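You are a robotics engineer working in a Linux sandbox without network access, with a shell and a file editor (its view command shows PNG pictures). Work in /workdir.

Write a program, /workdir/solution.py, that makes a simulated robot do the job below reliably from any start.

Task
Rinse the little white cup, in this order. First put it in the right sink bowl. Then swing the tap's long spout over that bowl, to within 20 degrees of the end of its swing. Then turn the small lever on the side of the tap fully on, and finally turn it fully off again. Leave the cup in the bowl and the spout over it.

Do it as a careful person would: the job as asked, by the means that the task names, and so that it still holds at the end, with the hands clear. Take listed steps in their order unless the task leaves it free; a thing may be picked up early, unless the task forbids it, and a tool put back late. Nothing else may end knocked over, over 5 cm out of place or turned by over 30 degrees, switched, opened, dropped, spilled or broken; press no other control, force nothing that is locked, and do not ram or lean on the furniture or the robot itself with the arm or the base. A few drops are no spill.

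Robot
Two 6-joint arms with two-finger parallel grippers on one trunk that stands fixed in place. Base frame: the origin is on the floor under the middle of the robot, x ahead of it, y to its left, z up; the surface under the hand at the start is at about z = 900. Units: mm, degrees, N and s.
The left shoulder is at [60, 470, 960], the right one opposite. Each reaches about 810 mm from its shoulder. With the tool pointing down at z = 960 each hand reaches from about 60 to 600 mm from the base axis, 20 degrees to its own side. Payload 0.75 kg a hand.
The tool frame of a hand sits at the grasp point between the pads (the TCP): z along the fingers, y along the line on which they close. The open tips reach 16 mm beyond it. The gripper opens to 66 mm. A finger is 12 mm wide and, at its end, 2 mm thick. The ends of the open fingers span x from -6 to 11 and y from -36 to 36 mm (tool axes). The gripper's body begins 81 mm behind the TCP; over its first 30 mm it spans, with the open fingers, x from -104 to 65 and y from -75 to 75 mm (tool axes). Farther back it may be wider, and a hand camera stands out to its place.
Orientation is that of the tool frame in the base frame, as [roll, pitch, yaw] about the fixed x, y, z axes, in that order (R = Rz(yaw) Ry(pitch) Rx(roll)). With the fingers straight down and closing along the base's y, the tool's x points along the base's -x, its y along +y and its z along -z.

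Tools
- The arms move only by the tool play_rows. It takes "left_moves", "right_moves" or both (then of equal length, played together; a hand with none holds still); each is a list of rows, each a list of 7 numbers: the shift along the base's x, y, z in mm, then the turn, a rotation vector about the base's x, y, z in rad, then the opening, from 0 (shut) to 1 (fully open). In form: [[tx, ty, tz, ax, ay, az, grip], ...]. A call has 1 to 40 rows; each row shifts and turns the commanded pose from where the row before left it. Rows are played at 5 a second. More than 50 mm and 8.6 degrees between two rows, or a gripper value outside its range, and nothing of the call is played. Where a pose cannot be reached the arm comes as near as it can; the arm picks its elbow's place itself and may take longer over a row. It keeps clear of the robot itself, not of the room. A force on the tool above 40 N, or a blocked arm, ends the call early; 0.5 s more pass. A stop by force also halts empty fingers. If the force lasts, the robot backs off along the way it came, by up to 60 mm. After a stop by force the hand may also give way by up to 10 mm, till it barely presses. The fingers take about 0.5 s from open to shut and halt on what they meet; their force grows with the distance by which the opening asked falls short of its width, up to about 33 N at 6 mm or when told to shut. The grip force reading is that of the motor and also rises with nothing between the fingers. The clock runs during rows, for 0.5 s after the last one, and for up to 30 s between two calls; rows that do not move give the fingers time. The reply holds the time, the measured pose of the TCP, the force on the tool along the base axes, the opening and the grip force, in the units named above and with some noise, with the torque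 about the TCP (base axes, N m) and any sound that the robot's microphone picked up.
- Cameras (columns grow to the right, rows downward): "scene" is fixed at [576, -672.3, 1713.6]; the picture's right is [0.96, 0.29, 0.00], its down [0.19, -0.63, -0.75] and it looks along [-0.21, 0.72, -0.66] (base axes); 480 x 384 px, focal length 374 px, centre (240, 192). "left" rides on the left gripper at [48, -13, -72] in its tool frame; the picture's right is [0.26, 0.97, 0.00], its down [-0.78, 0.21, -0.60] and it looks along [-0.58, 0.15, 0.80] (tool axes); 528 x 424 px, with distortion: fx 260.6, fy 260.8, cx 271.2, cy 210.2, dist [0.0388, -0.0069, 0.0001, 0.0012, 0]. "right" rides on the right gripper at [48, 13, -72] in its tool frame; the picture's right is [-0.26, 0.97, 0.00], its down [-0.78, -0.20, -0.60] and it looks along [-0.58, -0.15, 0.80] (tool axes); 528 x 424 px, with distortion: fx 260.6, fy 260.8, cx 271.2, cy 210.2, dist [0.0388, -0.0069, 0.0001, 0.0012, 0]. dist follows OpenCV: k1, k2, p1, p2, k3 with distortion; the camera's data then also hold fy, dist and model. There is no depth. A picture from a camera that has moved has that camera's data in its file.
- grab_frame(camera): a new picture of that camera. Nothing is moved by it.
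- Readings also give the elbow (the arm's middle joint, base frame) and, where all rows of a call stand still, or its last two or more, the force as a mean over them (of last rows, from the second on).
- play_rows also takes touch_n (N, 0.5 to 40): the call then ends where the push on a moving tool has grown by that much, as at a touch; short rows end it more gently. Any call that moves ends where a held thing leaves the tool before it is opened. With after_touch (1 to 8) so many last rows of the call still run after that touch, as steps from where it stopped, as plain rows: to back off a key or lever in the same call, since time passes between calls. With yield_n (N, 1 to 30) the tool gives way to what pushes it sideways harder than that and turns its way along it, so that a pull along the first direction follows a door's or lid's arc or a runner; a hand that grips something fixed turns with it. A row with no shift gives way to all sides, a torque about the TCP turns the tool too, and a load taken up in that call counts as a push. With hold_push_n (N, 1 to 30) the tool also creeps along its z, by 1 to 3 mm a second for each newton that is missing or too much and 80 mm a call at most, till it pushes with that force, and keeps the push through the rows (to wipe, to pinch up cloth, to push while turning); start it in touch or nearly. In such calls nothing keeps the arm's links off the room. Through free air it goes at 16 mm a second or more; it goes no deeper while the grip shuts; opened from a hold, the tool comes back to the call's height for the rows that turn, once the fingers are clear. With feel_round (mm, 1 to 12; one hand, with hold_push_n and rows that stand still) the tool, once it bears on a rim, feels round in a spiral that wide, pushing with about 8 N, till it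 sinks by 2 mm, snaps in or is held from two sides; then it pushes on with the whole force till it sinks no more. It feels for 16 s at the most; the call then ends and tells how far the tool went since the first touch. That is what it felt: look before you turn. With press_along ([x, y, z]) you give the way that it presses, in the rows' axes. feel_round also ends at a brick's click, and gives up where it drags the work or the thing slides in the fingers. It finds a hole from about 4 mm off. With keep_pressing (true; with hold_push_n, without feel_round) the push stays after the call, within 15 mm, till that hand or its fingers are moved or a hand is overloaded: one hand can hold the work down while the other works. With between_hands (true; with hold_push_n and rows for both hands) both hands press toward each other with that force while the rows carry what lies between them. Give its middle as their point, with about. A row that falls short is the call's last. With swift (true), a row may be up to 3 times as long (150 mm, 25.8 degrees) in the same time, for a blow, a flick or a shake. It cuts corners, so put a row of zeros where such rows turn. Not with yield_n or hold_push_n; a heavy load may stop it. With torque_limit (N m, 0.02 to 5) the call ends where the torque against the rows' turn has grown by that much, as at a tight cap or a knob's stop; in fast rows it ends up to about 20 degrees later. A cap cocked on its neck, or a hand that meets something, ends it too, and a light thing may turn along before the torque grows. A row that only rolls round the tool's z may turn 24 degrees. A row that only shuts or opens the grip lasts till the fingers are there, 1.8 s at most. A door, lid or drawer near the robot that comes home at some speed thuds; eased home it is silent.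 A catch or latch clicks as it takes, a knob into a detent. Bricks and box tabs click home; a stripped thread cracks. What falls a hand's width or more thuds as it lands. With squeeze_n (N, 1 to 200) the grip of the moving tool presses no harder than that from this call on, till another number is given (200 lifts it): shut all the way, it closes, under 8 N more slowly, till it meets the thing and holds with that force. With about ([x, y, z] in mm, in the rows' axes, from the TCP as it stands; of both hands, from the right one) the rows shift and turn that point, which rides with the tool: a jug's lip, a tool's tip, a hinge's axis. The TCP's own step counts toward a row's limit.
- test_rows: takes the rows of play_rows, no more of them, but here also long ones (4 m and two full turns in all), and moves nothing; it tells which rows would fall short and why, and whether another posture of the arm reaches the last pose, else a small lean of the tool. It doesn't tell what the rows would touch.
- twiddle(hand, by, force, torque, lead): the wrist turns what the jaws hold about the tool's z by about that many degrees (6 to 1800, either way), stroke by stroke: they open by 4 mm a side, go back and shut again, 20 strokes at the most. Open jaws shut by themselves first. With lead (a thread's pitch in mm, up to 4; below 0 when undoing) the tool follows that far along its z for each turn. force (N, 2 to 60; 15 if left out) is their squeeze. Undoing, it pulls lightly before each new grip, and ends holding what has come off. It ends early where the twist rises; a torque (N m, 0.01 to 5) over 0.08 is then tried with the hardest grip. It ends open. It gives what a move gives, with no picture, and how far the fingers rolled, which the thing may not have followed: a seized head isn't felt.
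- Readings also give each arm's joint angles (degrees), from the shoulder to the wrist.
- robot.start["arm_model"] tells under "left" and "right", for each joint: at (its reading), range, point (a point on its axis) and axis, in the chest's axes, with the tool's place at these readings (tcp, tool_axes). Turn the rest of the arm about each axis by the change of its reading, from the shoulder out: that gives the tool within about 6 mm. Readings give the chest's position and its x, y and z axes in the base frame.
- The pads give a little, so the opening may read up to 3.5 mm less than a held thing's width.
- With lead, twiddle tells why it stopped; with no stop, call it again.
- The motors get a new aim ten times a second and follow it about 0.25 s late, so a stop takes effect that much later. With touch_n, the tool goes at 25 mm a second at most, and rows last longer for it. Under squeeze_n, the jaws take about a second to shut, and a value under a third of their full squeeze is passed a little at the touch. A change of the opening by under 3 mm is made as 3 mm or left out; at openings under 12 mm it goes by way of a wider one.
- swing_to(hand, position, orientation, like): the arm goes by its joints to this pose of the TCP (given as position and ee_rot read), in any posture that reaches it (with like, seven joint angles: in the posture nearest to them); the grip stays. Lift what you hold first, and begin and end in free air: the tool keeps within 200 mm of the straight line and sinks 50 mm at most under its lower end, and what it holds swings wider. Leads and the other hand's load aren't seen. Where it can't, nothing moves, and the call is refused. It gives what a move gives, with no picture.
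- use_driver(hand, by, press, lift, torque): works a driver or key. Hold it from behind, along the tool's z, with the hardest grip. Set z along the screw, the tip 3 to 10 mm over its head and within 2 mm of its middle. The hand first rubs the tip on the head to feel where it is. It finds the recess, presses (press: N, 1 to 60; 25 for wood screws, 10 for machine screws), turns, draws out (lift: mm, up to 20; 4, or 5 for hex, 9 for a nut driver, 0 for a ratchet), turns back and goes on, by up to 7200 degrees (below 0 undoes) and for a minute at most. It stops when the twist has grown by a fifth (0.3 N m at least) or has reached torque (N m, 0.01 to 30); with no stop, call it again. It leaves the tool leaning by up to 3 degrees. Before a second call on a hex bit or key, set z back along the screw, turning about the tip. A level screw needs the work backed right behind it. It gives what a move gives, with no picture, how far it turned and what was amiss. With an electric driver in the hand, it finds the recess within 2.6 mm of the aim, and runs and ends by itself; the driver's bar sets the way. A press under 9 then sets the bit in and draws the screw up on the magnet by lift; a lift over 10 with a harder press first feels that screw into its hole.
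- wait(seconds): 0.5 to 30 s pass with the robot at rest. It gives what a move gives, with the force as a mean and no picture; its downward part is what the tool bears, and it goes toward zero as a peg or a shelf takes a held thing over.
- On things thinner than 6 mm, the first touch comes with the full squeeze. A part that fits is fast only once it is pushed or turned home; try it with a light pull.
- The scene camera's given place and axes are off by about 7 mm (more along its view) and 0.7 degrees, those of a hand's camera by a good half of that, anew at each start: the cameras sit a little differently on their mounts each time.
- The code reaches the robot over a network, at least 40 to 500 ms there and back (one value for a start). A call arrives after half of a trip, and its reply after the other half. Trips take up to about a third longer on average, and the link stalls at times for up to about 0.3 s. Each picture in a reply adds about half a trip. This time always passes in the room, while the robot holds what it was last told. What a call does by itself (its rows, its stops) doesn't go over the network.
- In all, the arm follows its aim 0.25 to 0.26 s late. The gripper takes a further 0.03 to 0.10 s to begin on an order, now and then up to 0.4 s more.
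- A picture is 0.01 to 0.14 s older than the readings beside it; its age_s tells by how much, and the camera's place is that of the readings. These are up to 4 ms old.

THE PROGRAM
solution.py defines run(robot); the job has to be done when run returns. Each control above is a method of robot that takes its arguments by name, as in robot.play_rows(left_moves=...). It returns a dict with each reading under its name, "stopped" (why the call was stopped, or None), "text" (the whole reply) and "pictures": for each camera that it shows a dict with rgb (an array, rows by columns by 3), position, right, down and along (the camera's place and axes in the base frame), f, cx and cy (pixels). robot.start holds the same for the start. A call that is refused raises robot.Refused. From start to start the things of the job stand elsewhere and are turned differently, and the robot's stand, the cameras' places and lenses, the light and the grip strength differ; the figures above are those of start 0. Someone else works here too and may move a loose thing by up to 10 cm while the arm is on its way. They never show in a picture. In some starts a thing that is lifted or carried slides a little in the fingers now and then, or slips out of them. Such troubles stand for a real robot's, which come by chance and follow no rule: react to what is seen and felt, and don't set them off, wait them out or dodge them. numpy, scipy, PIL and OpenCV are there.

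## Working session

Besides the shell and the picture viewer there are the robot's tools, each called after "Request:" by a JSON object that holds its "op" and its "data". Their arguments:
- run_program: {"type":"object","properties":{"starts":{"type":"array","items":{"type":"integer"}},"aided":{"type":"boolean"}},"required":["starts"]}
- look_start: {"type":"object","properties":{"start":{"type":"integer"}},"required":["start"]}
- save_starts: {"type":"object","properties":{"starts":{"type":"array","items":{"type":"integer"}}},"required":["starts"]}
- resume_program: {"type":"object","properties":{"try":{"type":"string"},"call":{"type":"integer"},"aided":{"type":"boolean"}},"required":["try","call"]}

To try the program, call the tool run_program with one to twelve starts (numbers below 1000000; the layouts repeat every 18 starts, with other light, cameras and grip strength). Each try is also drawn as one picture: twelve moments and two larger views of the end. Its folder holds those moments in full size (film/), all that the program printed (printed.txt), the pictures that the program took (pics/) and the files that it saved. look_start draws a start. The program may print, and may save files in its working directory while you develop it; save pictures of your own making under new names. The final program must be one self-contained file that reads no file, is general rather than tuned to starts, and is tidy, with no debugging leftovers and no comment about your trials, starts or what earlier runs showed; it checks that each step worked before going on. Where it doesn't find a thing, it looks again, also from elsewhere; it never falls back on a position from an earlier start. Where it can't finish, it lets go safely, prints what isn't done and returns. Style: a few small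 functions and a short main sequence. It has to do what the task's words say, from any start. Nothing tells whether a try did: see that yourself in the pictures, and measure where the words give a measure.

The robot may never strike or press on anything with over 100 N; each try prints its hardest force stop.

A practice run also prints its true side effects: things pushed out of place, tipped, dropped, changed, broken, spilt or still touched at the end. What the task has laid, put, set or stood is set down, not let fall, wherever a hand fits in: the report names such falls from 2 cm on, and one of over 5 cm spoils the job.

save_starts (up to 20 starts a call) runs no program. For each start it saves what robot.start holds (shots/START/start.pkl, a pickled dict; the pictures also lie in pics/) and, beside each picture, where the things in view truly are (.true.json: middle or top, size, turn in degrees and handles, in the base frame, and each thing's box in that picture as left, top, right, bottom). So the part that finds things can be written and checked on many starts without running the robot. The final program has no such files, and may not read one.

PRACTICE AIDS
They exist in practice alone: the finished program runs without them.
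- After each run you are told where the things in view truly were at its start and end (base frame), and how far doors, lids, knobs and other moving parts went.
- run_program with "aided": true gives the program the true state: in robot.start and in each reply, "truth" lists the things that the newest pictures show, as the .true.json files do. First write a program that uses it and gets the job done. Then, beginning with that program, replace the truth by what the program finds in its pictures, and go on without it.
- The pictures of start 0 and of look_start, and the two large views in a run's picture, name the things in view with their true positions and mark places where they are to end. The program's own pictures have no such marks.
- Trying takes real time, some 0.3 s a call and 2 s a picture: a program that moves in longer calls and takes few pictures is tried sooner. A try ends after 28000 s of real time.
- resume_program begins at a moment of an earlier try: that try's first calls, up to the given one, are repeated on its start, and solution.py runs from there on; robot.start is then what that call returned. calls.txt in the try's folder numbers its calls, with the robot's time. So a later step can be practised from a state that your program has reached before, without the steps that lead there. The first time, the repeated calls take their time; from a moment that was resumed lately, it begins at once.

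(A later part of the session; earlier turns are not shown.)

Request:
{"op": "run_program", "data": {"starts": [98,99,100,101,102,104,105,106,107,108,109,157]}}

```text
start 98: the program ran to its end; ended at 209 s after 116 calls; force stops 0; side effects: none; picture: runs/040_start98/film.png
truly, at the start (base frame, mm): kahawa cup middle [410.0, -275.0, 927.0], turned -38.0 degrees; sink right top [490.0, 55.0, 754.0], turned -90.0 degrees; sink swivel spout middle [630.0, 241.0, 1136.0], turned to -10.0 degrees (shut -50.0, open 50.0); sink tap lever middle [695.0, 181.0, 969.0], turned to 0.0 degrees (shut 0.0, open 50.0); microwave door middle [379.0, -595.0, 1021.0], turned to 0.0 degrees (shut 0.0, open 100.0); tea glass middle [340.0, -386.0, 943.0], turned -90.0 degrees; microwave power middle [231.0, -721.0, 1040.0], turned to 100.0 degrees (shut 0.0, open 100.0); microwave timer middle [231.0, -721.0, 965.0], turned to 0.0 degrees (shut 0.0, open 180.0); microwave middle [457.0, -723.0, 1017.0], turned -134.0 degrees; sandwich maker plug middle [240.0, 783.0, 921.0], turned 142.0 degrees; white plate middle [688.0, -375.0, 1168.0], turned 0.0 degrees; white plate middle [688.0, -341.0, 1168.0], turned 0.0 degrees; flask stopper middle [528.0, 815.0, 1142.0], turned -30.0 degrees; white plate middle [688.0, -307.0, 1168.0], turned 0.0 degrees; white plate middle [688.0, -273.0, 1168.0], turned 0.0 degrees; dish rack middle [686.0, -290.0, 1054.0], turned -90.0 degrees
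truly, at the end (base frame, mm): kahawa cup middle [515.0, 23.0, 778.0], turned 29.0 degrees; sink right top [490.0, 55.0, 754.0], turned -90.0 degrees; sink swivel spout middle [653.0, 180.0, 1136.0], turned to 49.8 degrees (shut -50.0, open 50.0); sink tap lever middle [695.0, 181.0, 969.0], turned to 0.0 degrees (shut 0.0, open 50.0); microwave door middle [379.0, -595.0, 1021.0], turned to 0.0 degrees (shut 0.0, open 100.0); tea glass middle [340.0, -386.0, 943.0], turned -90.0 degrees; microwave power middle [231.0, -721.0, 1040.0], turned to 100.0 degrees (shut 0.0, open 100.0); microwave timer middle [231.0, -721.0, 965.0], turned to 0.0 degrees (shut 0.0, open 180.0); microwave middle [457.0, -723.0, 1017.0], turned -134.0 degrees; white plate middle [688.0, -375.0, 1168.0], turned 0.0 degrees; white plate middle [688.0, -341.0, 1168.0], turned 0.0 degrees; white plate middle [688.0, -307.0, 1168.0], turned 0.0 degrees; white plate middle [688.0, -273.0, 1168.0], turned 0.0 degrees; dish rack middle [686.0, -290.0, 1054.0], turned -90.0 degrees; white plate middle [688.0, -239.0, 1168.0], turned 0.0 degrees
truly, parts that move: sink swivel spout turns from -50 (shut) to 50 (open) degrees: -10 at the start, -10 to 49.8 on the way, 49.8 at the end; sink tap lever turns from 0 (shut) to 50 (open) degrees: 0 at the start, 0 to 50 on the way, 0 at the end; microwave door turns from 0 (shut) to 100 (open) degrees: 0 at the start, 0 to 0 on the way, 0 at the end; microwave power turns from 0 (shut) to 100 (open) degrees: 100 at the start, 100 to 100 on the way, 100 at the end; microwave timer turns from 0 (shut) to 180 (open) degrees: 0 at the start, 0 to 0 on the way, 0 at the end; right sink cupboard door turns from 0 (shut) to 95 (open) degrees: 0 at the start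, 0 to 0 on the way, 0 at the end
Looking again: the cup was no longer where it had been seen.

start 99: the program ran to its end; ended at 183 s after 100 calls; force stops 0; side effects: none; picture: runs/040_start99/film.png
truly, at the start (base frame, mm): kahawa cup middle [445.0, -220.0, 927.0], turned 171.0 degrees; sink right top [540.0, 55.0, 754.0], turned -90.0 degrees; sink swivel spout middle [680.0, 241.0, 1136.0], turned to -10.0 degrees (shut -50.0, open 50.0); sink tap lever middle [745.0, 181.0, 969.0], turned to 0.0 degrees (shut 0.0, open 50.0); microwave door middle [429.0, -595.0, 1021.0], turned to 0.0 degrees (shut 0.0, open 100.0); microwave timer middle [281.0, -721.0, 965.0], turned to 0.0 degrees (shut 0.0, open 180.0); tea glass middle [533.0, -280.0, 943.0], turned -90.0 degrees; microwave middle [507.0, -723.0, 1017.0], turned -134.0 degrees; sandwich maker plug middle [290.0, 783.0, 921.0], turned 142.0 degrees; flask stopper middle [578.0, 815.0, 1142.0], turned -30.0 degrees; white plate middle [738.0, -375.0, 1168.0], turned 0.0 degrees
truly, at the end (base frame, mm): kahawa cup middle [553.0, 15.0, 778.0], turned -102.0 degrees; sink right top [540.0, 55.0, 754.0], turned -90.0 degrees; sink swivel spout middle [700.0, 182.0, 1136.0], turned to 46.9 degrees (shut -50.0, open 50.0); sink tap lever middle [745.0, 181.0, 969.0], turned to -0.0 degrees (shut 0.0, open 50.0); microwave door middle [429.0, -595.0, 1021.0], turned to 0.0 degrees (shut 0.0, open 100.0); microwave timer middle [281.0, -721.0, 965.0], turned to 0.0 degrees (shut 0.0, open 180.0); tea glass middle [533.0, -280.0, 943.0], turned -90.0 degrees; sandwich maker plug middle [290.0, 783.0, 921.0], turned 142.0 degrees; microwave middle [507.0, -723.0,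 1017.0], turned -134.0 degrees; flask stopper middle [578.0, 815.0, 1142.0], turned -30.0 degrees; white plate middle [738.0, -375.0, 1168.0], turned 0.0 degrees
truly, parts that move: sink swivel spout turns from -50 (shut) to 50 (open) degrees: -10 at the start, -10 to 46.9 on the way, 46.9 at the end; sink tap lever turns from 0 (shut) to 50 (open) degrees: 0 at the start, 0 to 50 on the way, -0 at the end; microwave door turns from 0 (shut) to 100 (open) degrees: 0 at the start, 0 to 0 on the way, 0 at the end; microwave timer turns from 0 (shut) to 180 (open) degrees: 0 at the start, 0 to 0 on the way, 0 at the end; right sink cupboard door turns from 0 (shut) to 95 (open) degrees: 0 at the start, 0 to 0 on the way, 0 at the end

start 100: the program ran to its end; ended at 175 s after 98 calls; force stops 0; side effects: none; picture: runs/040_start100/film.png
truly, at the start (base frame, mm): kahawa cup middle [431.0, -211.0, 927.0], turned -75.0 degrees; sink right top [490.0, 55.0, 754.0], turned -90.0 degrees; sink swivel spout middle [630.0, 241.0, 1136.0], turned to -10.0 degrees (shut -50.0, open 50.0); sink tap lever middle [695.0, 181.0, 969.0], turned to 0.0 degrees (shut 0.0, open 50.0); microwave door middle [379.0, -595.0, 1021.0], turned to 0.0 degrees (shut 0.0, open 100.0); tea glass middle [340.0, -351.0, 943.0], turned -90.0 degrees; microwave timer middle [231.0, -721.0, 965.0], turned to 0.0 degrees (shut 0.0, open 180.0); microwave middle [457.0, -723.0, 1017.0], turned -134.0 degrees; sandwich maker plug middle [240.0, 783.0, 921.0], turned 142.0 degrees; white plate middle [688.0, -375.0, 1168.0], turned 0.0 degrees; white plate middle [688.0, -341.0, 1168.0], turned 0.0 degrees; flask stopper middle [528.0, 815.0, 1142.0], turned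 -30.0 degrees; white plate middle [688.0, -307.0, 1168.0], turned 0.0 degrees; white plate middle [688.0, -273.0, 1168.0], turned 0.0 degrees; dish rack middle [686.0, -290.0, 1054.0], turned -90.0 degrees; vacuum flask middle [543.0, 806.0, 1011.0], turned -30.0 degrees
truly, at the end (base frame, mm): kahawa cup middle [517.0, 23.0, 778.0], turned -19.0 degrees; sink right top [490.0, 55.0, 754.0], turned -90.0 degrees; sink swivel spout middle [651.0, 181.0, 1136.0], turned to 48.3 degrees (shut -50.0, open 50.0); sink tap lever middle [695.0, 181.0, 969.0], turned to -0.0 degrees (shut 0.0, open 50.0); microwave door middle [379.0, -595.0, 1021.0], turned to 0.0 degrees (shut 0.0, open 100.0); tea glass middle [340.0, -351.0, 943.0], turned -90.0 degrees; microwave middle [457.0, -723.0, 1017.0], turned -134.0 degrees; white plate middle [688.0, -375.0, 1168.0], turned 0.0 degrees; sandwich maker plug middle [240.0, 783.0, 921.0], turned 142.0 degrees; white plate middle [688.0, -341.0, 1168.0], turned 0.0 degrees; white plate middle [688.0, -307.0, 1168.0], turned 0.0 degrees; flask stopper middle [528.0, 815.0, 1142.0], turned -30.0 degrees; white plate middle [688.0, -273.0, 1168.0], turned 0.0 degrees; dish rack middle [686.0, -290.0, 1054.0], turned -90.0 degrees; white plate middle [688.0, -239.0, 1168.0], turned 0.0 degrees; vacuum flask middle [543.0, 806.0, 1011.0], turned -30.0 degrees
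truly, parts that move: sink swivel spout turns from -50 (shut) to 50 (open) degrees: -10 at the start, -10 to 48.3 on the way, 48.3 at the end; sink tap lever turns from 0 (shut) to 50 (open) degrees: 0 at the start, 0 to 50 on the way, -0 at the end; microwave door turns from 0 (shut) to 100 (open) degrees: 0 at the start, 0 to 0 on the way, 0 at the end; microwave timer turns from 0 (shut) to 180 (open) degrees: 0 at the start, 0 to 0 on the way, 0 at the end; right sink cupboard door turns from 0 (shut) to 95 (open) degrees: 0 at the start, 0 to 0 on the way, 0 at the end

start 101: the program ran to its end; ended at 201 s after 101 calls; force stops 0; side effects: none; picture: runs/040_start101/film.png
truly, at the start (base frame, mm): kahawa cup middle [342.0, -172.0, 927.0], turned -44.0 degrees; sink right top [490.0, 55.0, 754.0], turned -90.0 degrees; sink swivel spout middle [630.0, 241.0, 1136.0], turned to -10.0 degrees (shut -50.0, open 50.0); sink tap lever middle [695.0, 181.0, 969.0], turned to 0.0 degrees (shut 0.0, open 50.0); microwave door middle [379.0, -595.0, 1021.0], turned to 0.0 degrees (shut 0.0, open 100.0); tea glass middle [340.0, -376.0, 943.0], turned -90.0 degrees; microwave power middle [231.0, -721.0, 1040.0], turned to 100.0 degrees (shut 0.0, open 100.0); microwave timer middle [231.0, -721.0, 965.0], turned to 0.0 degrees (shut 0.0, open 180.0); microwave middle [457.0, -723.0, 1017.0], turned -134.0 degrees; sandwich maker plug middle [240.0, 783.0, 921.0], turned 142.0 degrees; white plate middle [688.0, -375.0, 1168.0], turned 0.0 degrees; white plate middle [688.0, -341.0, 1168.0], turned 0.0 degrees; white plate middle [688.0, -307.0, 1168.0], turned 0.0 degrees; white plate middle [688.0, -273.0, 1168.0], turned 0.0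 degrees; dish rack middle [686.0, -290.0, 1054.0], turned -90.0 degrees; vacuum flask middle [543.0, 806.0, 1011.0], turned -30.0 degrees
truly, at the end (base frame, mm): kahawa cup middle [520.0, 23.0, 778.0], turned 18.0 degrees; sink right top [490.0, 55.0, 754.0], turned -90.0 degrees; sink swivel spout middle [652.0, 181.0, 1136.0], turned to 48.6 degrees (shut -50.0, open 50.0); sink tap lever middle [695.0, 181.0, 969.0], turned to -0.0 degrees (shut 0.0, open 50.0); microwave door middle [379.0, -595.0, 1021.0], turned to 0.0 degrees (shut 0.0, open 100.0); tea glass middle [340.0, -376.0, 943.0], turned -90.0 degrees; microwave power middle [231.0, -721.0, 1040.0], turned to 100.0 degrees (shut 0.0, open 100.0); microwave timer middle [231.0, -721.0, 965.0], turned to 0.0 degrees (shut 0.0, open 180.0); microwave middle [457.0, -723.0, 1017.0], turned -134.0 degrees; white plate middle [688.0, -375.0, 1168.0], turned 0.0 degrees; white plate middle [688.0, -341.0, 1168.0], turned 0.0 degrees; white plate middle [688.0, -307.0, 1168.0], turned 0.0 degrees; white plate middle [688.0, -273.0, 1168.0], turned 0.0 degrees; dish rack middle [686.0, -290.0, 1054.0], turned -90.0 degrees; white plate middle [688.0, -239.0, 1168.0], turned 0.0 degrees
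truly, parts that move: sink swivel spout turns from -50 (shut) to 50 (open) degrees: -10 at the start, -10 to 48.6 on the way, 48.6 at the end; sink tap lever turns from 0 (shut) to 50 (open) degrees: 0 at the start, 0 to 50 on the way, -0 at the end; microwave door turns from 0 (shut) to 100 (open) degrees: 0 at the start, 0 to 0 on the way, 0 at the end; microwave power turns from 0 (shut) to 100 (open) degrees: 100 at the start, 100 to 100 on the way, 100 at the end; microwave timer turns from 0 (shut) to 180 (open) degrees: 0 at the start, 0 to 0 on the way, 0 at the end

start 102: the program ran to its end; ended at 161 s after 99 calls; force stops 0; side effects: none; picture: runs/040_start102/film.png
truly, at the start (base frame, mm): kahawa cup middle [394.0, -178.0, 927.0], turned 5.0 degrees; sink right top [490.0, 55.0, 754.0], turned -90.0 degrees; sink swivel spout middle [630.0, 241.0, 1136.0], turned to -10.0 degrees (shut -50.0, open 50.0); sink tap lever middle [695.0, 181.0, 969.0], turned to 0.0 degrees (shut 0.0, open 50.0); microwave door middle [379.0, -595.0, 1021.0], turned to 0.0 degrees (shut 0.0, open 100.0); tea glass middle [434.0, -280.0, 943.0], turned -90.0 degrees; microwave middle [457.0, -723.0, 1017.0], turned -134.0 degrees; sandwich maker plug middle [240.0, 783.0, 921.0], turned 142.0 degrees; white plate middle [688.0, -375.0, 1168.0], turned 0.0 degrees; white plate middle [688.0, -341.0, 1168.0], turned 0.0 degrees; flask stopper middle [528.0, 815.0, 1142.0], turned -30.0 degrees; white plate middle [688.0, -307.0, 1168.0], turned 0.0 degrees; white plate middle [688.0, -273.0, 1168.0], turned 0.0 degrees; dish rack middle [686.0, -290.0, 1054.0], turned -90.0 degrees; vacuum flask middle [543.0, 806.0, 1011.0], turned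 -30.0 degrees
truly, at the end (base frame, mm): kahawa cup middle [516.0, 24.0, 778.0], turned 62.0 degrees; sink right top [490.0, 55.0, 754.0], turned -90.0 degrees; sink swivel spout middle [652.0, 181.0, 1136.0], turned to 48.8 degrees (shut -50.0, open 50.0); sink tap lever middle [695.0, 181.0, 969.0], turned to -0.0 degrees (shut 0.0, open 50.0); microwave door middle [379.0, -595.0, 1021.0], turned to 0.0 degrees (shut 0.0, open 100.0); microwave timer middle [231.0, -721.0, 965.0], turned to 0.0 degrees (shut 0.0, open 180.0); tea glass middle [434.0, -280.0, 943.0], turned -90.0 degrees; microwave middle [457.0, -723.0, 1017.0], turned -134.0 degrees; white plate middle [688.0, -375.0, 1168.0], turned 0.0 degrees; sandwich maker plug middle [240.0, 783.0, 921.0], turned 142.0 degrees; white plate middle [688.0, -341.0, 1168.0], turned 0.0 degrees; white plate middle [688.0, -307.0, 1168.0], turned 0.0 degrees; flask stopper middle [528.0, 815.0, 1142.0], turned -30.0 degrees; white plate middle [688.0, -273.0, 1168.0], turned 0.0 degrees; dish rack middle [686.0, -290.0, 1054.0], turned -90.0 degrees; vacuum flask middle [543.0, 806.0, 1011.0], turned -30.0 degrees
truly, parts that move: sink swivel spout turns from -50 (shut) to 50 (open) degrees: -10 at the start, -10 to 48.8 on the way, 48.8 at the end; sink tap lever turns from 0 (shut) to 50 (open) degrees: 0 at the start, 0 to 50 on the way, -0 at the end; microwave door turns from 0 (shut) to 100 (open) degrees: 0 at the start, 0 to 0 on the way, 0 at the end; microwave timer turns from 0 (shut) to 180 (open) degrees: 0 at the start, 0 to 0 on the way, 0 at the end

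start 104: the program ran to its end; ended at 149 s after 97 calls; force stops 0; side effects: none; picture: runs/040_start104/film.png
truly, at the start (base frame, mm): kahawa cup middle [322.0, -242.0, 927.0], turned -173.0 degrees; sink right top [490.0, 55.0, 754.0], turned -90.0 degrees; sink swivel spout middle [630.0, 241.0, 1136.0], turned to -10.0 degrees (shut -50.0, open 50.0); sink tap lever middle [695.0, 181.0, 969.0], turned to 0.0 degrees (shut 0.0, open 50.0); microwave door middle [379.0, -595.0, 1021.0], turned to 0.0 degrees (shut 0.0, open 100.0); microwave power middle [231.0, -721.0, 1040.0], turned to 100.0 degrees (shut 0.0, open 100.0); tea glass middle [405.0, -280.0, 943.0], turned -90.0 degrees; microwave timer middle [231.0, -721.0, 965.0], turned to 0.0 degrees (shut 0.0, open 180.0); microwave middle [457.0, -723.0, 1017.0], turned -134.0 degrees; sandwich maker plug middle [240.0, 783.0, 921.0], turned 142.0 degrees; white plate middle [688.0, -375.0, 1168.0], turned 0.0 degrees; white plate middle [688.0, -341.0, 1168.0], turned 0.0 degrees; white plate middle [688.0, -307.0, 1168.0], turned 0.0 degrees; white plate middle [688.0, -273.0, 1168.0], turned 0.0 degrees; dish rack middle [686.0, -290.0, 1054.0], turned -90.0 degrees; vacuum flask middle [543.0, 806.0, 1011.0], turned -30.0 degrees
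truly, at the end (base frame, mm): kahawa cup middle [519.0, 34.0, 778.0], turned -107.0 degrees; sink right top [490.0, 55.0, 754.0], turned -90.0 degrees; sink swivel spout middle [645.0, 188.0, 1136.0], turned to 40.3 degrees (shut -50.0, open 50.0); sink tap lever middle [695.0, 181.0, 969.0], turned to 0.0 degrees (shut 0.0, open 50.0); microwave door middle [379.0, -595.0, 1021.0], turned to 0.0 degrees (shut 0.0, open 100.0); microwave power middle [231.0, -721.0, 1040.0], turned to 100.0 degrees (shut 0.0, open 100.0); tea glass middle [405.0, -280.0, 943.0], turned -90.0 degrees; microwave timer middle [231.0, -721.0, 965.0], turned to 0.0 degrees (shut 0.0, open 180.0); microwave middle [457.0, -723.0, 1017.0], turned -134.0 degrees; white plate middle [688.0, -375.0, 1168.0], turned 0.0 degrees; white plate middle [688.0, -341.0, 1168.0], turned 0.0 degrees; white plate middle [688.0, -307.0, 1168.0], turned 0.0 degrees; white plate middle [688.0, -273.0, 1168.0], turned 0.0 degrees; dish rack middle [686.0, -290.0, 1054.0], turned -90.0 degrees; white plate middle [688.0, -239.0, 1168.0], turned 0.0 degrees
truly, parts that move: sink swivel spout turns from -50 (shut) to 50 (open) degrees: -10 at the start, -10 to 40.3 on the way, 40.3 at the end; sink tap lever turns from 0 (shut) to 50 (open) degrees: 0 at the start, 0 to 50 on the way, 0 at the end; microwave door turns from 0 (shut) to 100 (open) degrees: 0 at the start, 0 to 0 on the way, 0 at the end; microwave power turns from 0 (shut) to 100 (open) degrees: 100 at the start, 100 to 100 on the way, 100 at the end; microwave timer turns from 0 (shut) to 180 (open) degrees: 0 at the start, 0 to 0 on the way, 0 at the end; right sink cupboard door turns from 0 (shut) to 95 (open) degrees: 0 at the start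, 0 to 0 on the way, 0 at the end

start 105: the program ran to its end; ended at 160 s after 99 calls; force stops 1, the hardest at 40 N; side effects: none; picture: runs/040_start105/film.png
truly, at the start (base frame, mm): kahawa cup middle [521.0, -256.0, 927.0], turned -71.0 degrees; sink right top [540.0, 55.0, 754.0], turned -90.0 degrees; sink swivel spout middle [680.0, 241.0, 1136.0], turned to -10.0 degrees (shut -50.0, open 50.0); sink tap lever middle [745.0, 181.0, 969.0], turned to 0.0 degrees (shut 0.0, open 50.0); microwave door middle [429.0, -595.0, 1021.0], turned to 0.0 degrees (shut 0.0, open 100.0); tea glass middle [390.0, -344.0, 943.0], turned -90.0 degrees; microwave timer middle [281.0, -721.0, 965.0], turned to 0.0 degrees (shut 0.0, open 180.0); microwave middle [507.0, -723.0, 1017.0], turned -134.0 degrees; sandwich maker plug middle [290.0, 783.0, 921.0], turned 142.0 degrees; flask stopper middle [578.0, 815.0, 1142.0], turned -30.0 degrees; white plate middle [738.0, -375.0, 1168.0], turned 0.0 degrees
truly, at the end (base frame, mm): kahawa cup middle [548.0, 14.0, 778.0], turned -21.0 degrees; sink right top [540.0, 55.0, 754.0], turned -90.0 degrees; sink swivel spout middle [703.0, 180.0, 1136.0], turned to 50.0 degrees (shut -50.0, open 50.0); sink tap lever middle [745.0, 181.0, 969.0], turned to -0.0 degrees (shut 0.0, open 50.0); microwave door middle [429.0, -595.0, 1021.0], turned to 0.0 degrees (shut 0.0, open 100.0); tea glass middle [390.0, -344.0, 943.0], turned -90.0 degrees; microwave timer middle [281.0, -721.0, 965.0], turned to 0.0 degrees (shut 0.0, open 180.0); microwave middle [507.0, -723.0, 1017.0], turned -134.0 degrees; white plate middle [738.0, -375.0, 1168.0], turned 0.0 degrees
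truly, parts that move: sink swivel spout turns from -50 (shut) to 50 (open) degrees: -10 at the start, -10 to 50 on the way, 50 at the end; sink tap lever turns from 0 (shut) to 50 (open) degrees: 0 at the start, 0 to 50 on the way, -0 at the end; microwave door turns from 0 (shut) to 100 (open) degrees: 0 at the start, 0 to 0 on the way, 0 at the end; microwave timer turns from 0 (shut) to 180 (open) degrees: 0 at the start, 0 to 0 on the way, 0 at the end; right sink cupboard door turns from 0 (shut) to 95 (open) degrees: 0 at the start, 0 to 0 on the way, 0 at the end; microwave power turns from 0 (shut) to 100 (open) degrees: 100 at the start, 100 to 100 on the way, 100 at the end

start 106: the program ran to its end; ended at 157 s after 98 calls; force stops 0; side effects: none; picture: runs/040_start106/film.png
truly, at the start (base frame, mm): kahawa cup middle [423.0, -296.0, 927.0], turned 123.0 degrees; sink right top [490.0, 55.0, 754.0], turned -90.0 degrees; sink swivel spout middle [630.0, 241.0, 1136.0], turned to -10.0 degrees (shut -50.0, open 50.0); sink tap lever middle [695.0, 181.0, 969.0], turned to 0.0 degrees (shut 0.0, open 50.0); microwave door middle [379.0, -595.0, 1021.0], turned to 0.0 degrees (shut 0.0, open 100.0); tea glass middle [340.0, -401.0, 943.0], turned -90.0 degrees; microwave timer middle [231.0, -721.0, 965.0], turned to 0.0 degrees (shut 0.0, open 180.0); microwave middle [457.0, -723.0, 1017.0], turned -134.0 degrees; white plate middle [688.0, -375.0, 1168.0], turned 0.0 degrees; white plate middle [688.0, -341.0, 1168.0], turned 0.0 degrees; white plate middle [688.0, -307.0, 1168.0], turned 0.0 degrees; white plate middle [688.0, -273.0, 1168.0], turned 0.0 degrees; dish rack middle [686.0, -290.0, 1054.0], turned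 -90.0 degrees; vacuum flask middle [543.0, 806.0, 1011.0], turned -30.0 degrees
truly, at the end (base frame, mm): kahawa cup middle [518.0, 35.0, 778.0], turned -171.0 degrees; sink right top [490.0, 55.0, 754.0], turned -90.0 degrees; sink swivel spout middle [653.0, 180.0, 1136.0], turned to 50.0 degrees (shut -50.0, open 50.0); sink tap lever middle [695.0, 181.0, 969.0], turned to -0.0 degrees (shut 0.0, open 50.0); microwave door middle [379.0, -595.0, 1021.0], turned to 0.0 degrees (shut 0.0, open 100.0); tea glass middle [340.0, -401.0, 943.0], turned -90.0 degrees; microwave timer middle [231.0, -721.0, 965.0], turned to 0.0 degrees (shut 0.0, open 180.0); microwave middle [457.0, -723.0, 1017.0], turned -134.0 degrees; white plate middle [688.0, -375.0, 1168.0], turned 0.0 degrees; white plate middle [688.0, -341.0, 1168.0], turned 0.0 degrees; white plate middle [688.0, -307.0, 1168.0], turned 0.0 degrees
truly, parts that move: sink swivel spout turns from -50 (shut) to 50 (open) degrees: -10 at the start, -10 to 50 on the way, 50 at the end; sink tap lever turns from 0 (shut) to 50 (open) degrees: 0 at the start, 0 to 50 on the way, -0 at the end; microwave door turns from 0 (shut) to 100 (open) degrees: 0 at the start, 0 to 0 on the way, 0 at the end; microwave timer turns from 0 (shut) to 180 (open) degrees: 0 at the start, 0 to 0 on the way, 0 at the end; microwave power turns from 0 (shut) to 100 (open) degrees: 100 at the start, 100 to 100 on the way, 100 at the end

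start 107: the program ran to its end; ended at 182 s after 100 calls; force stops 0; side effects: none; picture: runs/040_start107/film.png
truly, at the start (base frame, mm): kahawa cup middle [416.0, -187.0, 927.0], turned 160.0 degrees; sink right top [490.0, 55.0, 754.0], turned -90.0 degrees; sink swivel spout middle [630.0, 241.0, 1136.0], turned to -10.0 degrees (shut -50.0, open 50.0); sink tap lever middle [695.0, 181.0, 969.0], turned to 0.0 degrees (shut 0.0, open 50.0); microwave door middle [379.0, -595.0, 1021.0], turned to 0.0 degrees (shut 0.0, open 100.0); microwave power middle [231.0, -721.0, 1040.0], turned to 100.0 degrees (shut 0.0, open 100.0); tea glass middle [373.0, -280.0, 943.0], turned -90.0 degrees; microwave timer middle [231.0, -721.0, 965.0], turned to 0.0 degrees (shut 0.0, open 180.0); microwave middle [457.0, -723.0, 1017.0], turned -134.0 degrees; sandwich maker plug middle [240.0, 783.0, 921.0], turned 142.0 degrees; white plate middle [688.0, -375.0, 1168.0], turned 0.0 degrees; white plate middle [688.0, -341.0, 1168.0], turned 0.0 degrees; white plate middle [688.0, -307.0, 1168.0], turned 0.0 degrees; white plate middle [688.0, -273.0, 1168.0], turned 0.0 degrees; dish rack middle [686.0, -290.0, 1054.0], turned -90.0 degrees; vacuum flask middle [543.0, 806.0, 1011.0], turned -30.0 degrees
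truly, at the end (base frame, mm): kahawa cup middle [511.0, 19.0, 778.0], turned -145.0 degrees; sink right top [490.0, 55.0, 754.0], turned -90.0 degrees; sink swivel spout middle [652.0, 180.0, 1136.0], turned to 49.2 degrees (shut -50.0, open 50.0); sink tap lever middle [695.0, 181.0, 969.0], turned to -0.0 degrees (shut 0.0, open 50.0); microwave door middle [379.0, -595.0, 1021.0], turned to 0.0 degrees (shut 0.0, open 100.0); tea glass middle [373.0, -280.0, 943.0], turned -90.0 degrees; microwave power middle [231.0, -721.0, 1040.0], turned to 100.0 degrees (shut 0.0, open 100.0); microwave timer middle [231.0, -721.0, 965.0], turned to 0.0 degrees (shut 0.0, open 180.0); microwave middle [457.0, -723.0, 1017.0], turned -134.0 degrees; white plate middle [688.0, -375.0, 1168.0], turned 0.0 degrees; white plate middle [688.0, -341.0, 1168.0], turned 0.0 degrees; white plate middle [688.0, -307.0, 1168.0], turned 0.0 degrees; white plate middle [688.0, -273.0, 1168.0], turned 0.0 degrees; dish rack middle [686.0, -290.0, 1054.0], turned -90.0 degrees; white plate middle [688.0, -239.0, 1168.0], turned 0.0 degrees
truly, parts that move: sink swivel spout turns from -50 (shut) to 50 (open) degrees: -10 at the start, -10 to 49.2 on the way, 49.2 at the end; sink tap lever turns from 0 (shut) to 50 (open) degrees: 0 at the start, 0 to 50 on the way, -0 at the end; microwave door turns from 0 (shut) to 100 (open) degrees: 0 at the start, 0 to 0 on the way, 0 at the end; microwave power turns from 0 (shut) to 100 (open) degrees: 100 at the start, 100 to 100 on the way, 100 at the end; microwave timer turns from 0 (shut) to 180 (open) degrees: 0 at the start, 0 to 0 on the way, 0 at the end

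start 108: the program ran to its end; ended at 174 s after 113 calls; force stops 0; side effects: none; picture: runs/040_start108/film.png
truly, at the start (base frame, mm): kahawa cup middle [372.0, -191.0, 927.0], turned -90.0 degrees; sink right top [490.0, 55.0, 754.0], turned -90.0 degrees; sink swivel spout middle [630.0, 241.0, 1136.0], turned to -10.0 degrees (shut -50.0, open 50.0); sink tap lever middle [695.0, 181.0, 969.0], turned to 0.0 degrees (shut 0.0, open 50.0); microwave door middle [379.0, -595.0, 1021.0], turned to 0.0 degrees (shut 0.0, open 100.0); microwave timer middle [231.0, -721.0, 965.0], turned to 0.0 degrees (shut 0.0, open 180.0); tea glass middle [442.0, -280.0, 943.0], turned -90.0 degrees; microwave middle [457.0, -723.0, 1017.0], turned -134.0 degrees; sandwich maker plug middle [240.0, 783.0, 921.0], turned 142.0 degrees; white plate middle [688.0, -375.0, 1168.0], turned 0.0 degrees; white plate middle [688.0, -341.0, 1168.0], turned 0.0 degrees; flask stopper middle [528.0, 815.0, 1142.0], turned -30.0 degrees; white plate middle [688.0, -307.0, 1168.0], turned 0.0 degrees; white plate middle [688.0, -273.0, 1168.0], turned 0.0 degrees; dish rack middle [686.0, -290.0, 1054.0], turned -90.0 degrees; vacuum flask middle [543.0, 806.0, 1011.0], turned -30.0 degrees
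truly, at the end (base frame, mm): kahawa cup middle [516.0, 23.0, 778.0], turned -26.0 degrees; sink right top [490.0, 55.0, 754.0], turned -90.0 degrees; sink swivel spout middle [653.0, 180.0, 1136.0], turned to 49.7 degrees (shut -50.0, open 50.0); sink tap lever middle [695.0, 181.0, 969.0], turned to -0.0 degrees (shut 0.0, open 50.0); microwave door middle [379.0, -595.0, 1021.0], turned to 0.0 degrees (shut 0.0, open 100.0); microwave timer middle [231.0, -721.0, 965.0], turned to 0.0 degrees (shut 0.0, open 180.0); tea glass middle [442.0, -280.0, 943.0], turned -90.0 degrees; microwave middle [457.0, -723.0, 1017.0], turned -134.0 degrees; sandwich maker plug middle [240.0, 783.0, 921.0], turned 142.0 degrees; white plate middle [688.0, -375.0, 1168.0], turned 0.0 degrees; flask stopper middle [528.0, 815.0, 1142.0], turned -30.0 degrees; white plate middle [688.0, -341.0, 1168.0], turned 0.0 degrees; white plate middle [688.0, -307.0, 1168.0], turned 0.0 degrees; vacuum flask middle [543.0, 806.0, 1011.0], turned -30.0 degrees
truly, parts that move: sink swivel spout turns from -50 (shut) to 50 (open) degrees: -10 at the start, -10 to 49.7 on the way, 49.7 at the end; sink tap lever turns from 0 (shut) to 50 (open) degrees: 0 at the start, 0 to 50 on the way, -0 at the end; microwave door turns from 0 (shut) to 100 (open) degrees: 0 at the start, 0 to 0 on the way, 0 at the end; microwave timer turns from 0 (shut) to 180 (open) degrees: 0 at the start, 0 to 0 on the way, 0 at the end
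Looking again: the cup was no longer where it had been seen.

start 109: the program ran to its end; ended at 153 s after 103 calls; force stops 0; side effects: none; picture: runs/040_start109/film.png
truly, at the start (base frame, mm): kahawa cup middle [372.0, -159.0, 927.0], turned -75.0 degrees; sink right top [540.0, 55.0, 754.0], turned -90.0 degrees; sink swivel spout middle [680.0, 241.0, 1136.0], turned to -10.0 degrees (shut -50.0, open 50.0); sink tap lever middle [745.0, 181.0, 969.0], turned to 0.0 degrees (shut 0.0, open 50.0); microwave door middle [429.0, -595.0, 1021.0], turned to 0.0 degrees (shut 0.0, open 100.0); tea glass middle [390.0, -312.0, 943.0], turned -90.0 degrees; microwave timer middle [281.0, -721.0, 965.0], turned to 0.0 degrees (shut 0.0, open 180.0); microwave middle [507.0, -723.0, 1017.0], turned -134.0 degrees; sandwich maker plug middle [290.0, 783.0, 921.0], turned 142.0 degrees; flask stopper middle [578.0, 815.0, 1142.0], turned -30.0 degrees; white plate middle [738.0, -375.0, 1168.0], turned 0.0 degrees
truly, at the end (base frame, mm): kahawa cup middle [545.0, 9.0, 778.0], turned -23.0 degrees; sink right top [540.0, 55.0, 754.0], turned -90.0 degrees; sink swivel spout middle [702.0, 181.0, 1136.0], turned to 48.9 degrees (shut -50.0, open 50.0); sink tap lever middle [745.0, 181.0, 969.0], turned to -0.0 degrees (shut 0.0, open 50.0); microwave door middle [429.0, -595.0, 1021.0], turned to 0.0 degrees (shut 0.0, open 100.0); tea glass middle [390.0, -312.0, 943.0], turned -90.0 degrees; microwave timer middle [281.0, -721.0, 965.0], turned to 0.0 degrees (shut 0.0, open 180.0); microwave middle [507.0, -723.0, 1017.0], turned -134.0 degrees; sandwich maker plug middle [290.0, 783.0, 921.0], turned 142.0 degrees; white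 plate middle [738.0, -375.0, 1168.0], turned 0.0 degrees; flask stopper middle [578.0, 815.0, 1142.0], turned -30.0 degrees; white plate middle [738.0, -341.0, 1168.0], turned 0.0 degrees
truly, parts that move: sink swivel spout turns from -50 (shut) to 50 (open) degrees: -10 at the start, -10 to 48.9 on the way, 48.9 at the end; sink tap lever turns from 0 (shut) to 50 (open) degrees: 0 at the start, 0 to 50 on the way, -0 at the end; microwave door turns from 0 (shut) to 100 (open) degrees: 0 at the start, 0 to 0 on the way, 0 at the end; microwave timer turns from 0 (shut) to 180 (open) degrees: 0 at the start, 0 to 0 on the way, 0 at the end; right sink cupboard door turns from 0 (shut) to 95 (open) degrees: 0 at the start, 0 to 0 on the way, 0 at the end

start 157: the program ran to its end; ended at 167 s after 100 calls; force stops 0; side effects: none; picture: runs/040_start157/film.png
truly, at the start (base frame, mm): kahawa cup middle [488.0, -137.0, 927.0], turned -125.0 degrees; sink right top [540.0, 105.0, 754.0], turned -90.0 degrees; sink swivel spout middle [680.0, 291.0, 1136.0], turned to -10.0 degrees (shut -50.0, open 50.0); sink tap lever middle [745.0, 231.0, 969.0], turned to 0.0 degrees (shut 0.0, open 50.0); microwave door middle [429.0, -545.0, 1021.0], turned to 0.0 degrees (shut 0.0, open 100.0); microwave power middle [281.0, -671.0, 1040.0], turned to 100.0 degrees (shut 0.0, open 100.0); microwave timer middle [281.0, -671.0, 965.0], turned to 0.0 degrees (shut 0.0, open 180.0); microwave middle [507.0, -673.0, 1017.0], turned -134.0 degrees; tea glass middle [577.0, -230.0, 943.0], turned -90.0 degrees; sandwich maker plug middle [290.0, 833.0, 921.0], turned 142.0 degrees
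truly, at the end (base frame, mm): kahawa cup middle [539.0, 46.0, 778.0], turned -67.0 degrees; sink swivel spout middle [701.0, 231.0, 1136.0], turned to 47.6 degrees (shut -50.0, open 50.0); sink tap lever middle [745.0, 231.0, 969.0], turned to -0.0 degrees (shut 0.0, open 50.0); microwave door middle [429.0, -545.0, 1021.0], turned to 0.0 degrees (shut 0.0, open 100.0); microwave power middle [281.0, -671.0, 1040.0], turned to 100.0 degrees (shut 0.0, open 100.0); microwave timer middle [281.0, -671.0, 965.0], turned to 0.0 degrees (shut 0.0, open 180.0); microwave middle [507.0, -673.0, 1017.0], turned -134.0 degrees; tea glass middle [577.0, -230.0, 943.0], turned -90.0 degrees; sandwich maker plug middle [290.0, 833.0, 921.0], turned 142.0 degrees
truly, parts that move: sink swivel spout turns from -50 (shut) to 50 (open) degrees: -10 at the start, -10 to 47.6 on the way, 47.6 at the end; sink tap lever turns from 0 (shut) to 50 (open) degrees: 0 at the start, 0 to 50 on the way, -0 at the end; microwave door turns from 0 (shut) to 100 (open) degrees: 0 at the start, 0 to 0 on the way, 0 at the end; microwave power turns from 0 (shut) to 100 (open) degrees: 100 at the start, 100 to 100 on the way, 100 at the end; microwave timer turns from 0 (shut) to 180 (open) degrees: 0 at the start, 0 to 0 on the way, 0 at the end; right sink cupboard door turns from 0 (shut) to 95 (open) degrees: 0 at the start, 0 to 0 on the way, 0 at the end
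```

View /workdir/runs/040_start108/film.png

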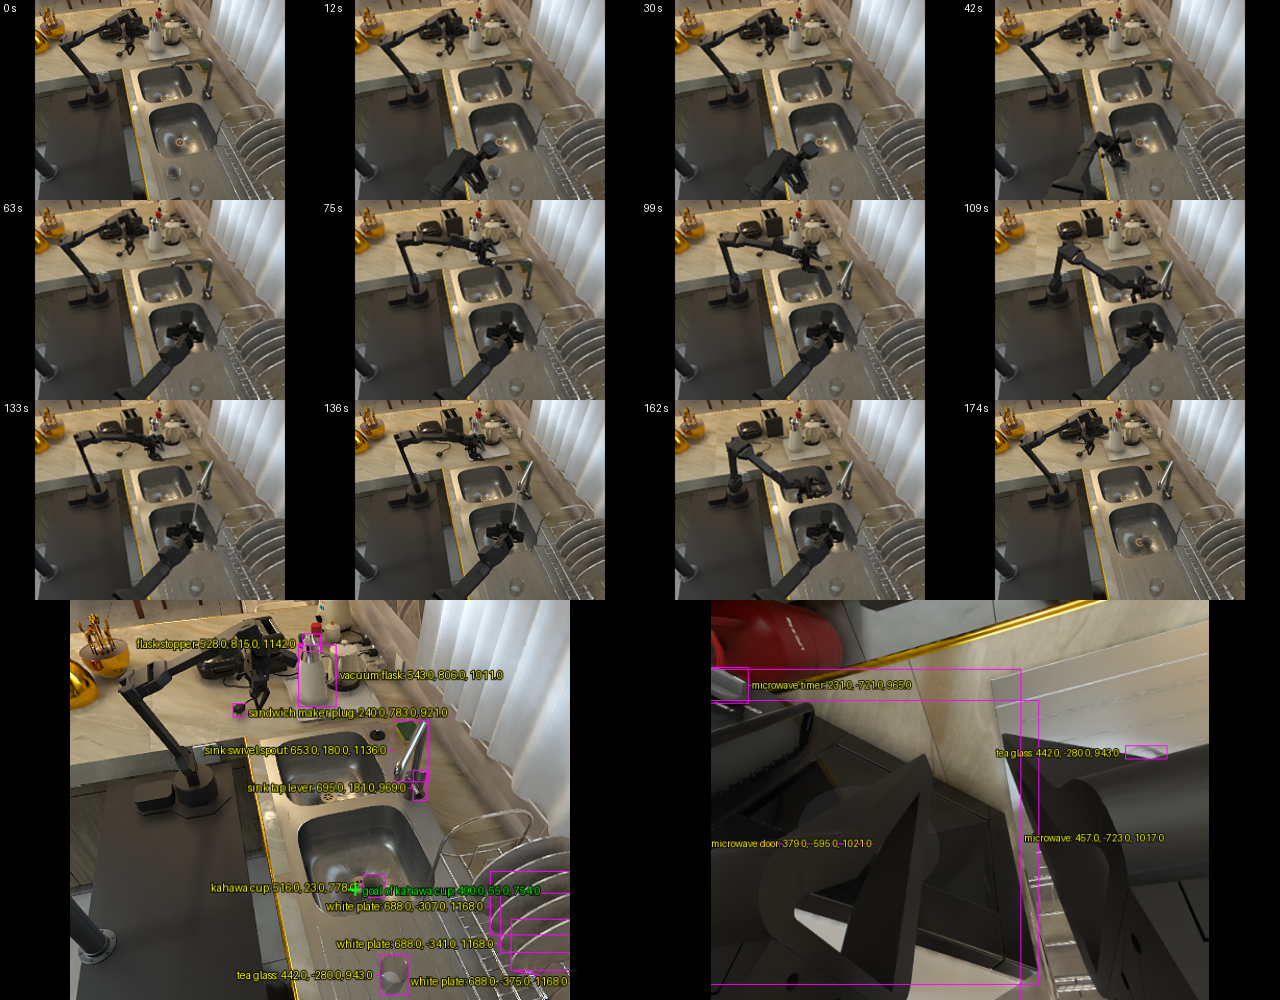

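```bash
cd /workdir && cmp solution.py dev/core.py && grep -nE "open\(|pickle|truth|print\(|#" solution.py | cut -c1-130
```

```text
25:JAWS, WRIST, LINK, STRETCH = 66.0, 200.0, 303.0, 586.0  # the stretch is from shoulder to wrist
26:SAG, FRICTION = np.array([0, 2.1, 0.35]), np.array([0.16, 1.7, 0.7])  # degrees per metre of reach
33:# ---------------------------------------------------------------- poses
72:# ---------------------------------------------------------------- shapes
136:# A part is eased over its last degrees, counts as turned within its slack and is looked for at its lifts (mm).
180:# ---------------------------------------------------------------- seeing
329:# ---------------------------------------------------------------- moving
475:                print(f"Looking from elsewhere: {trouble}.")
478:# ---------------------------------------------------------------- the cup
662:            print(f"Looking again: {trouble}.")
671:# ---------------------------------------------------------------- the tap
717:            print(f"Looking again: {trouble}.")
739:        print(f"Not done: {what}; {trouble}.")
```

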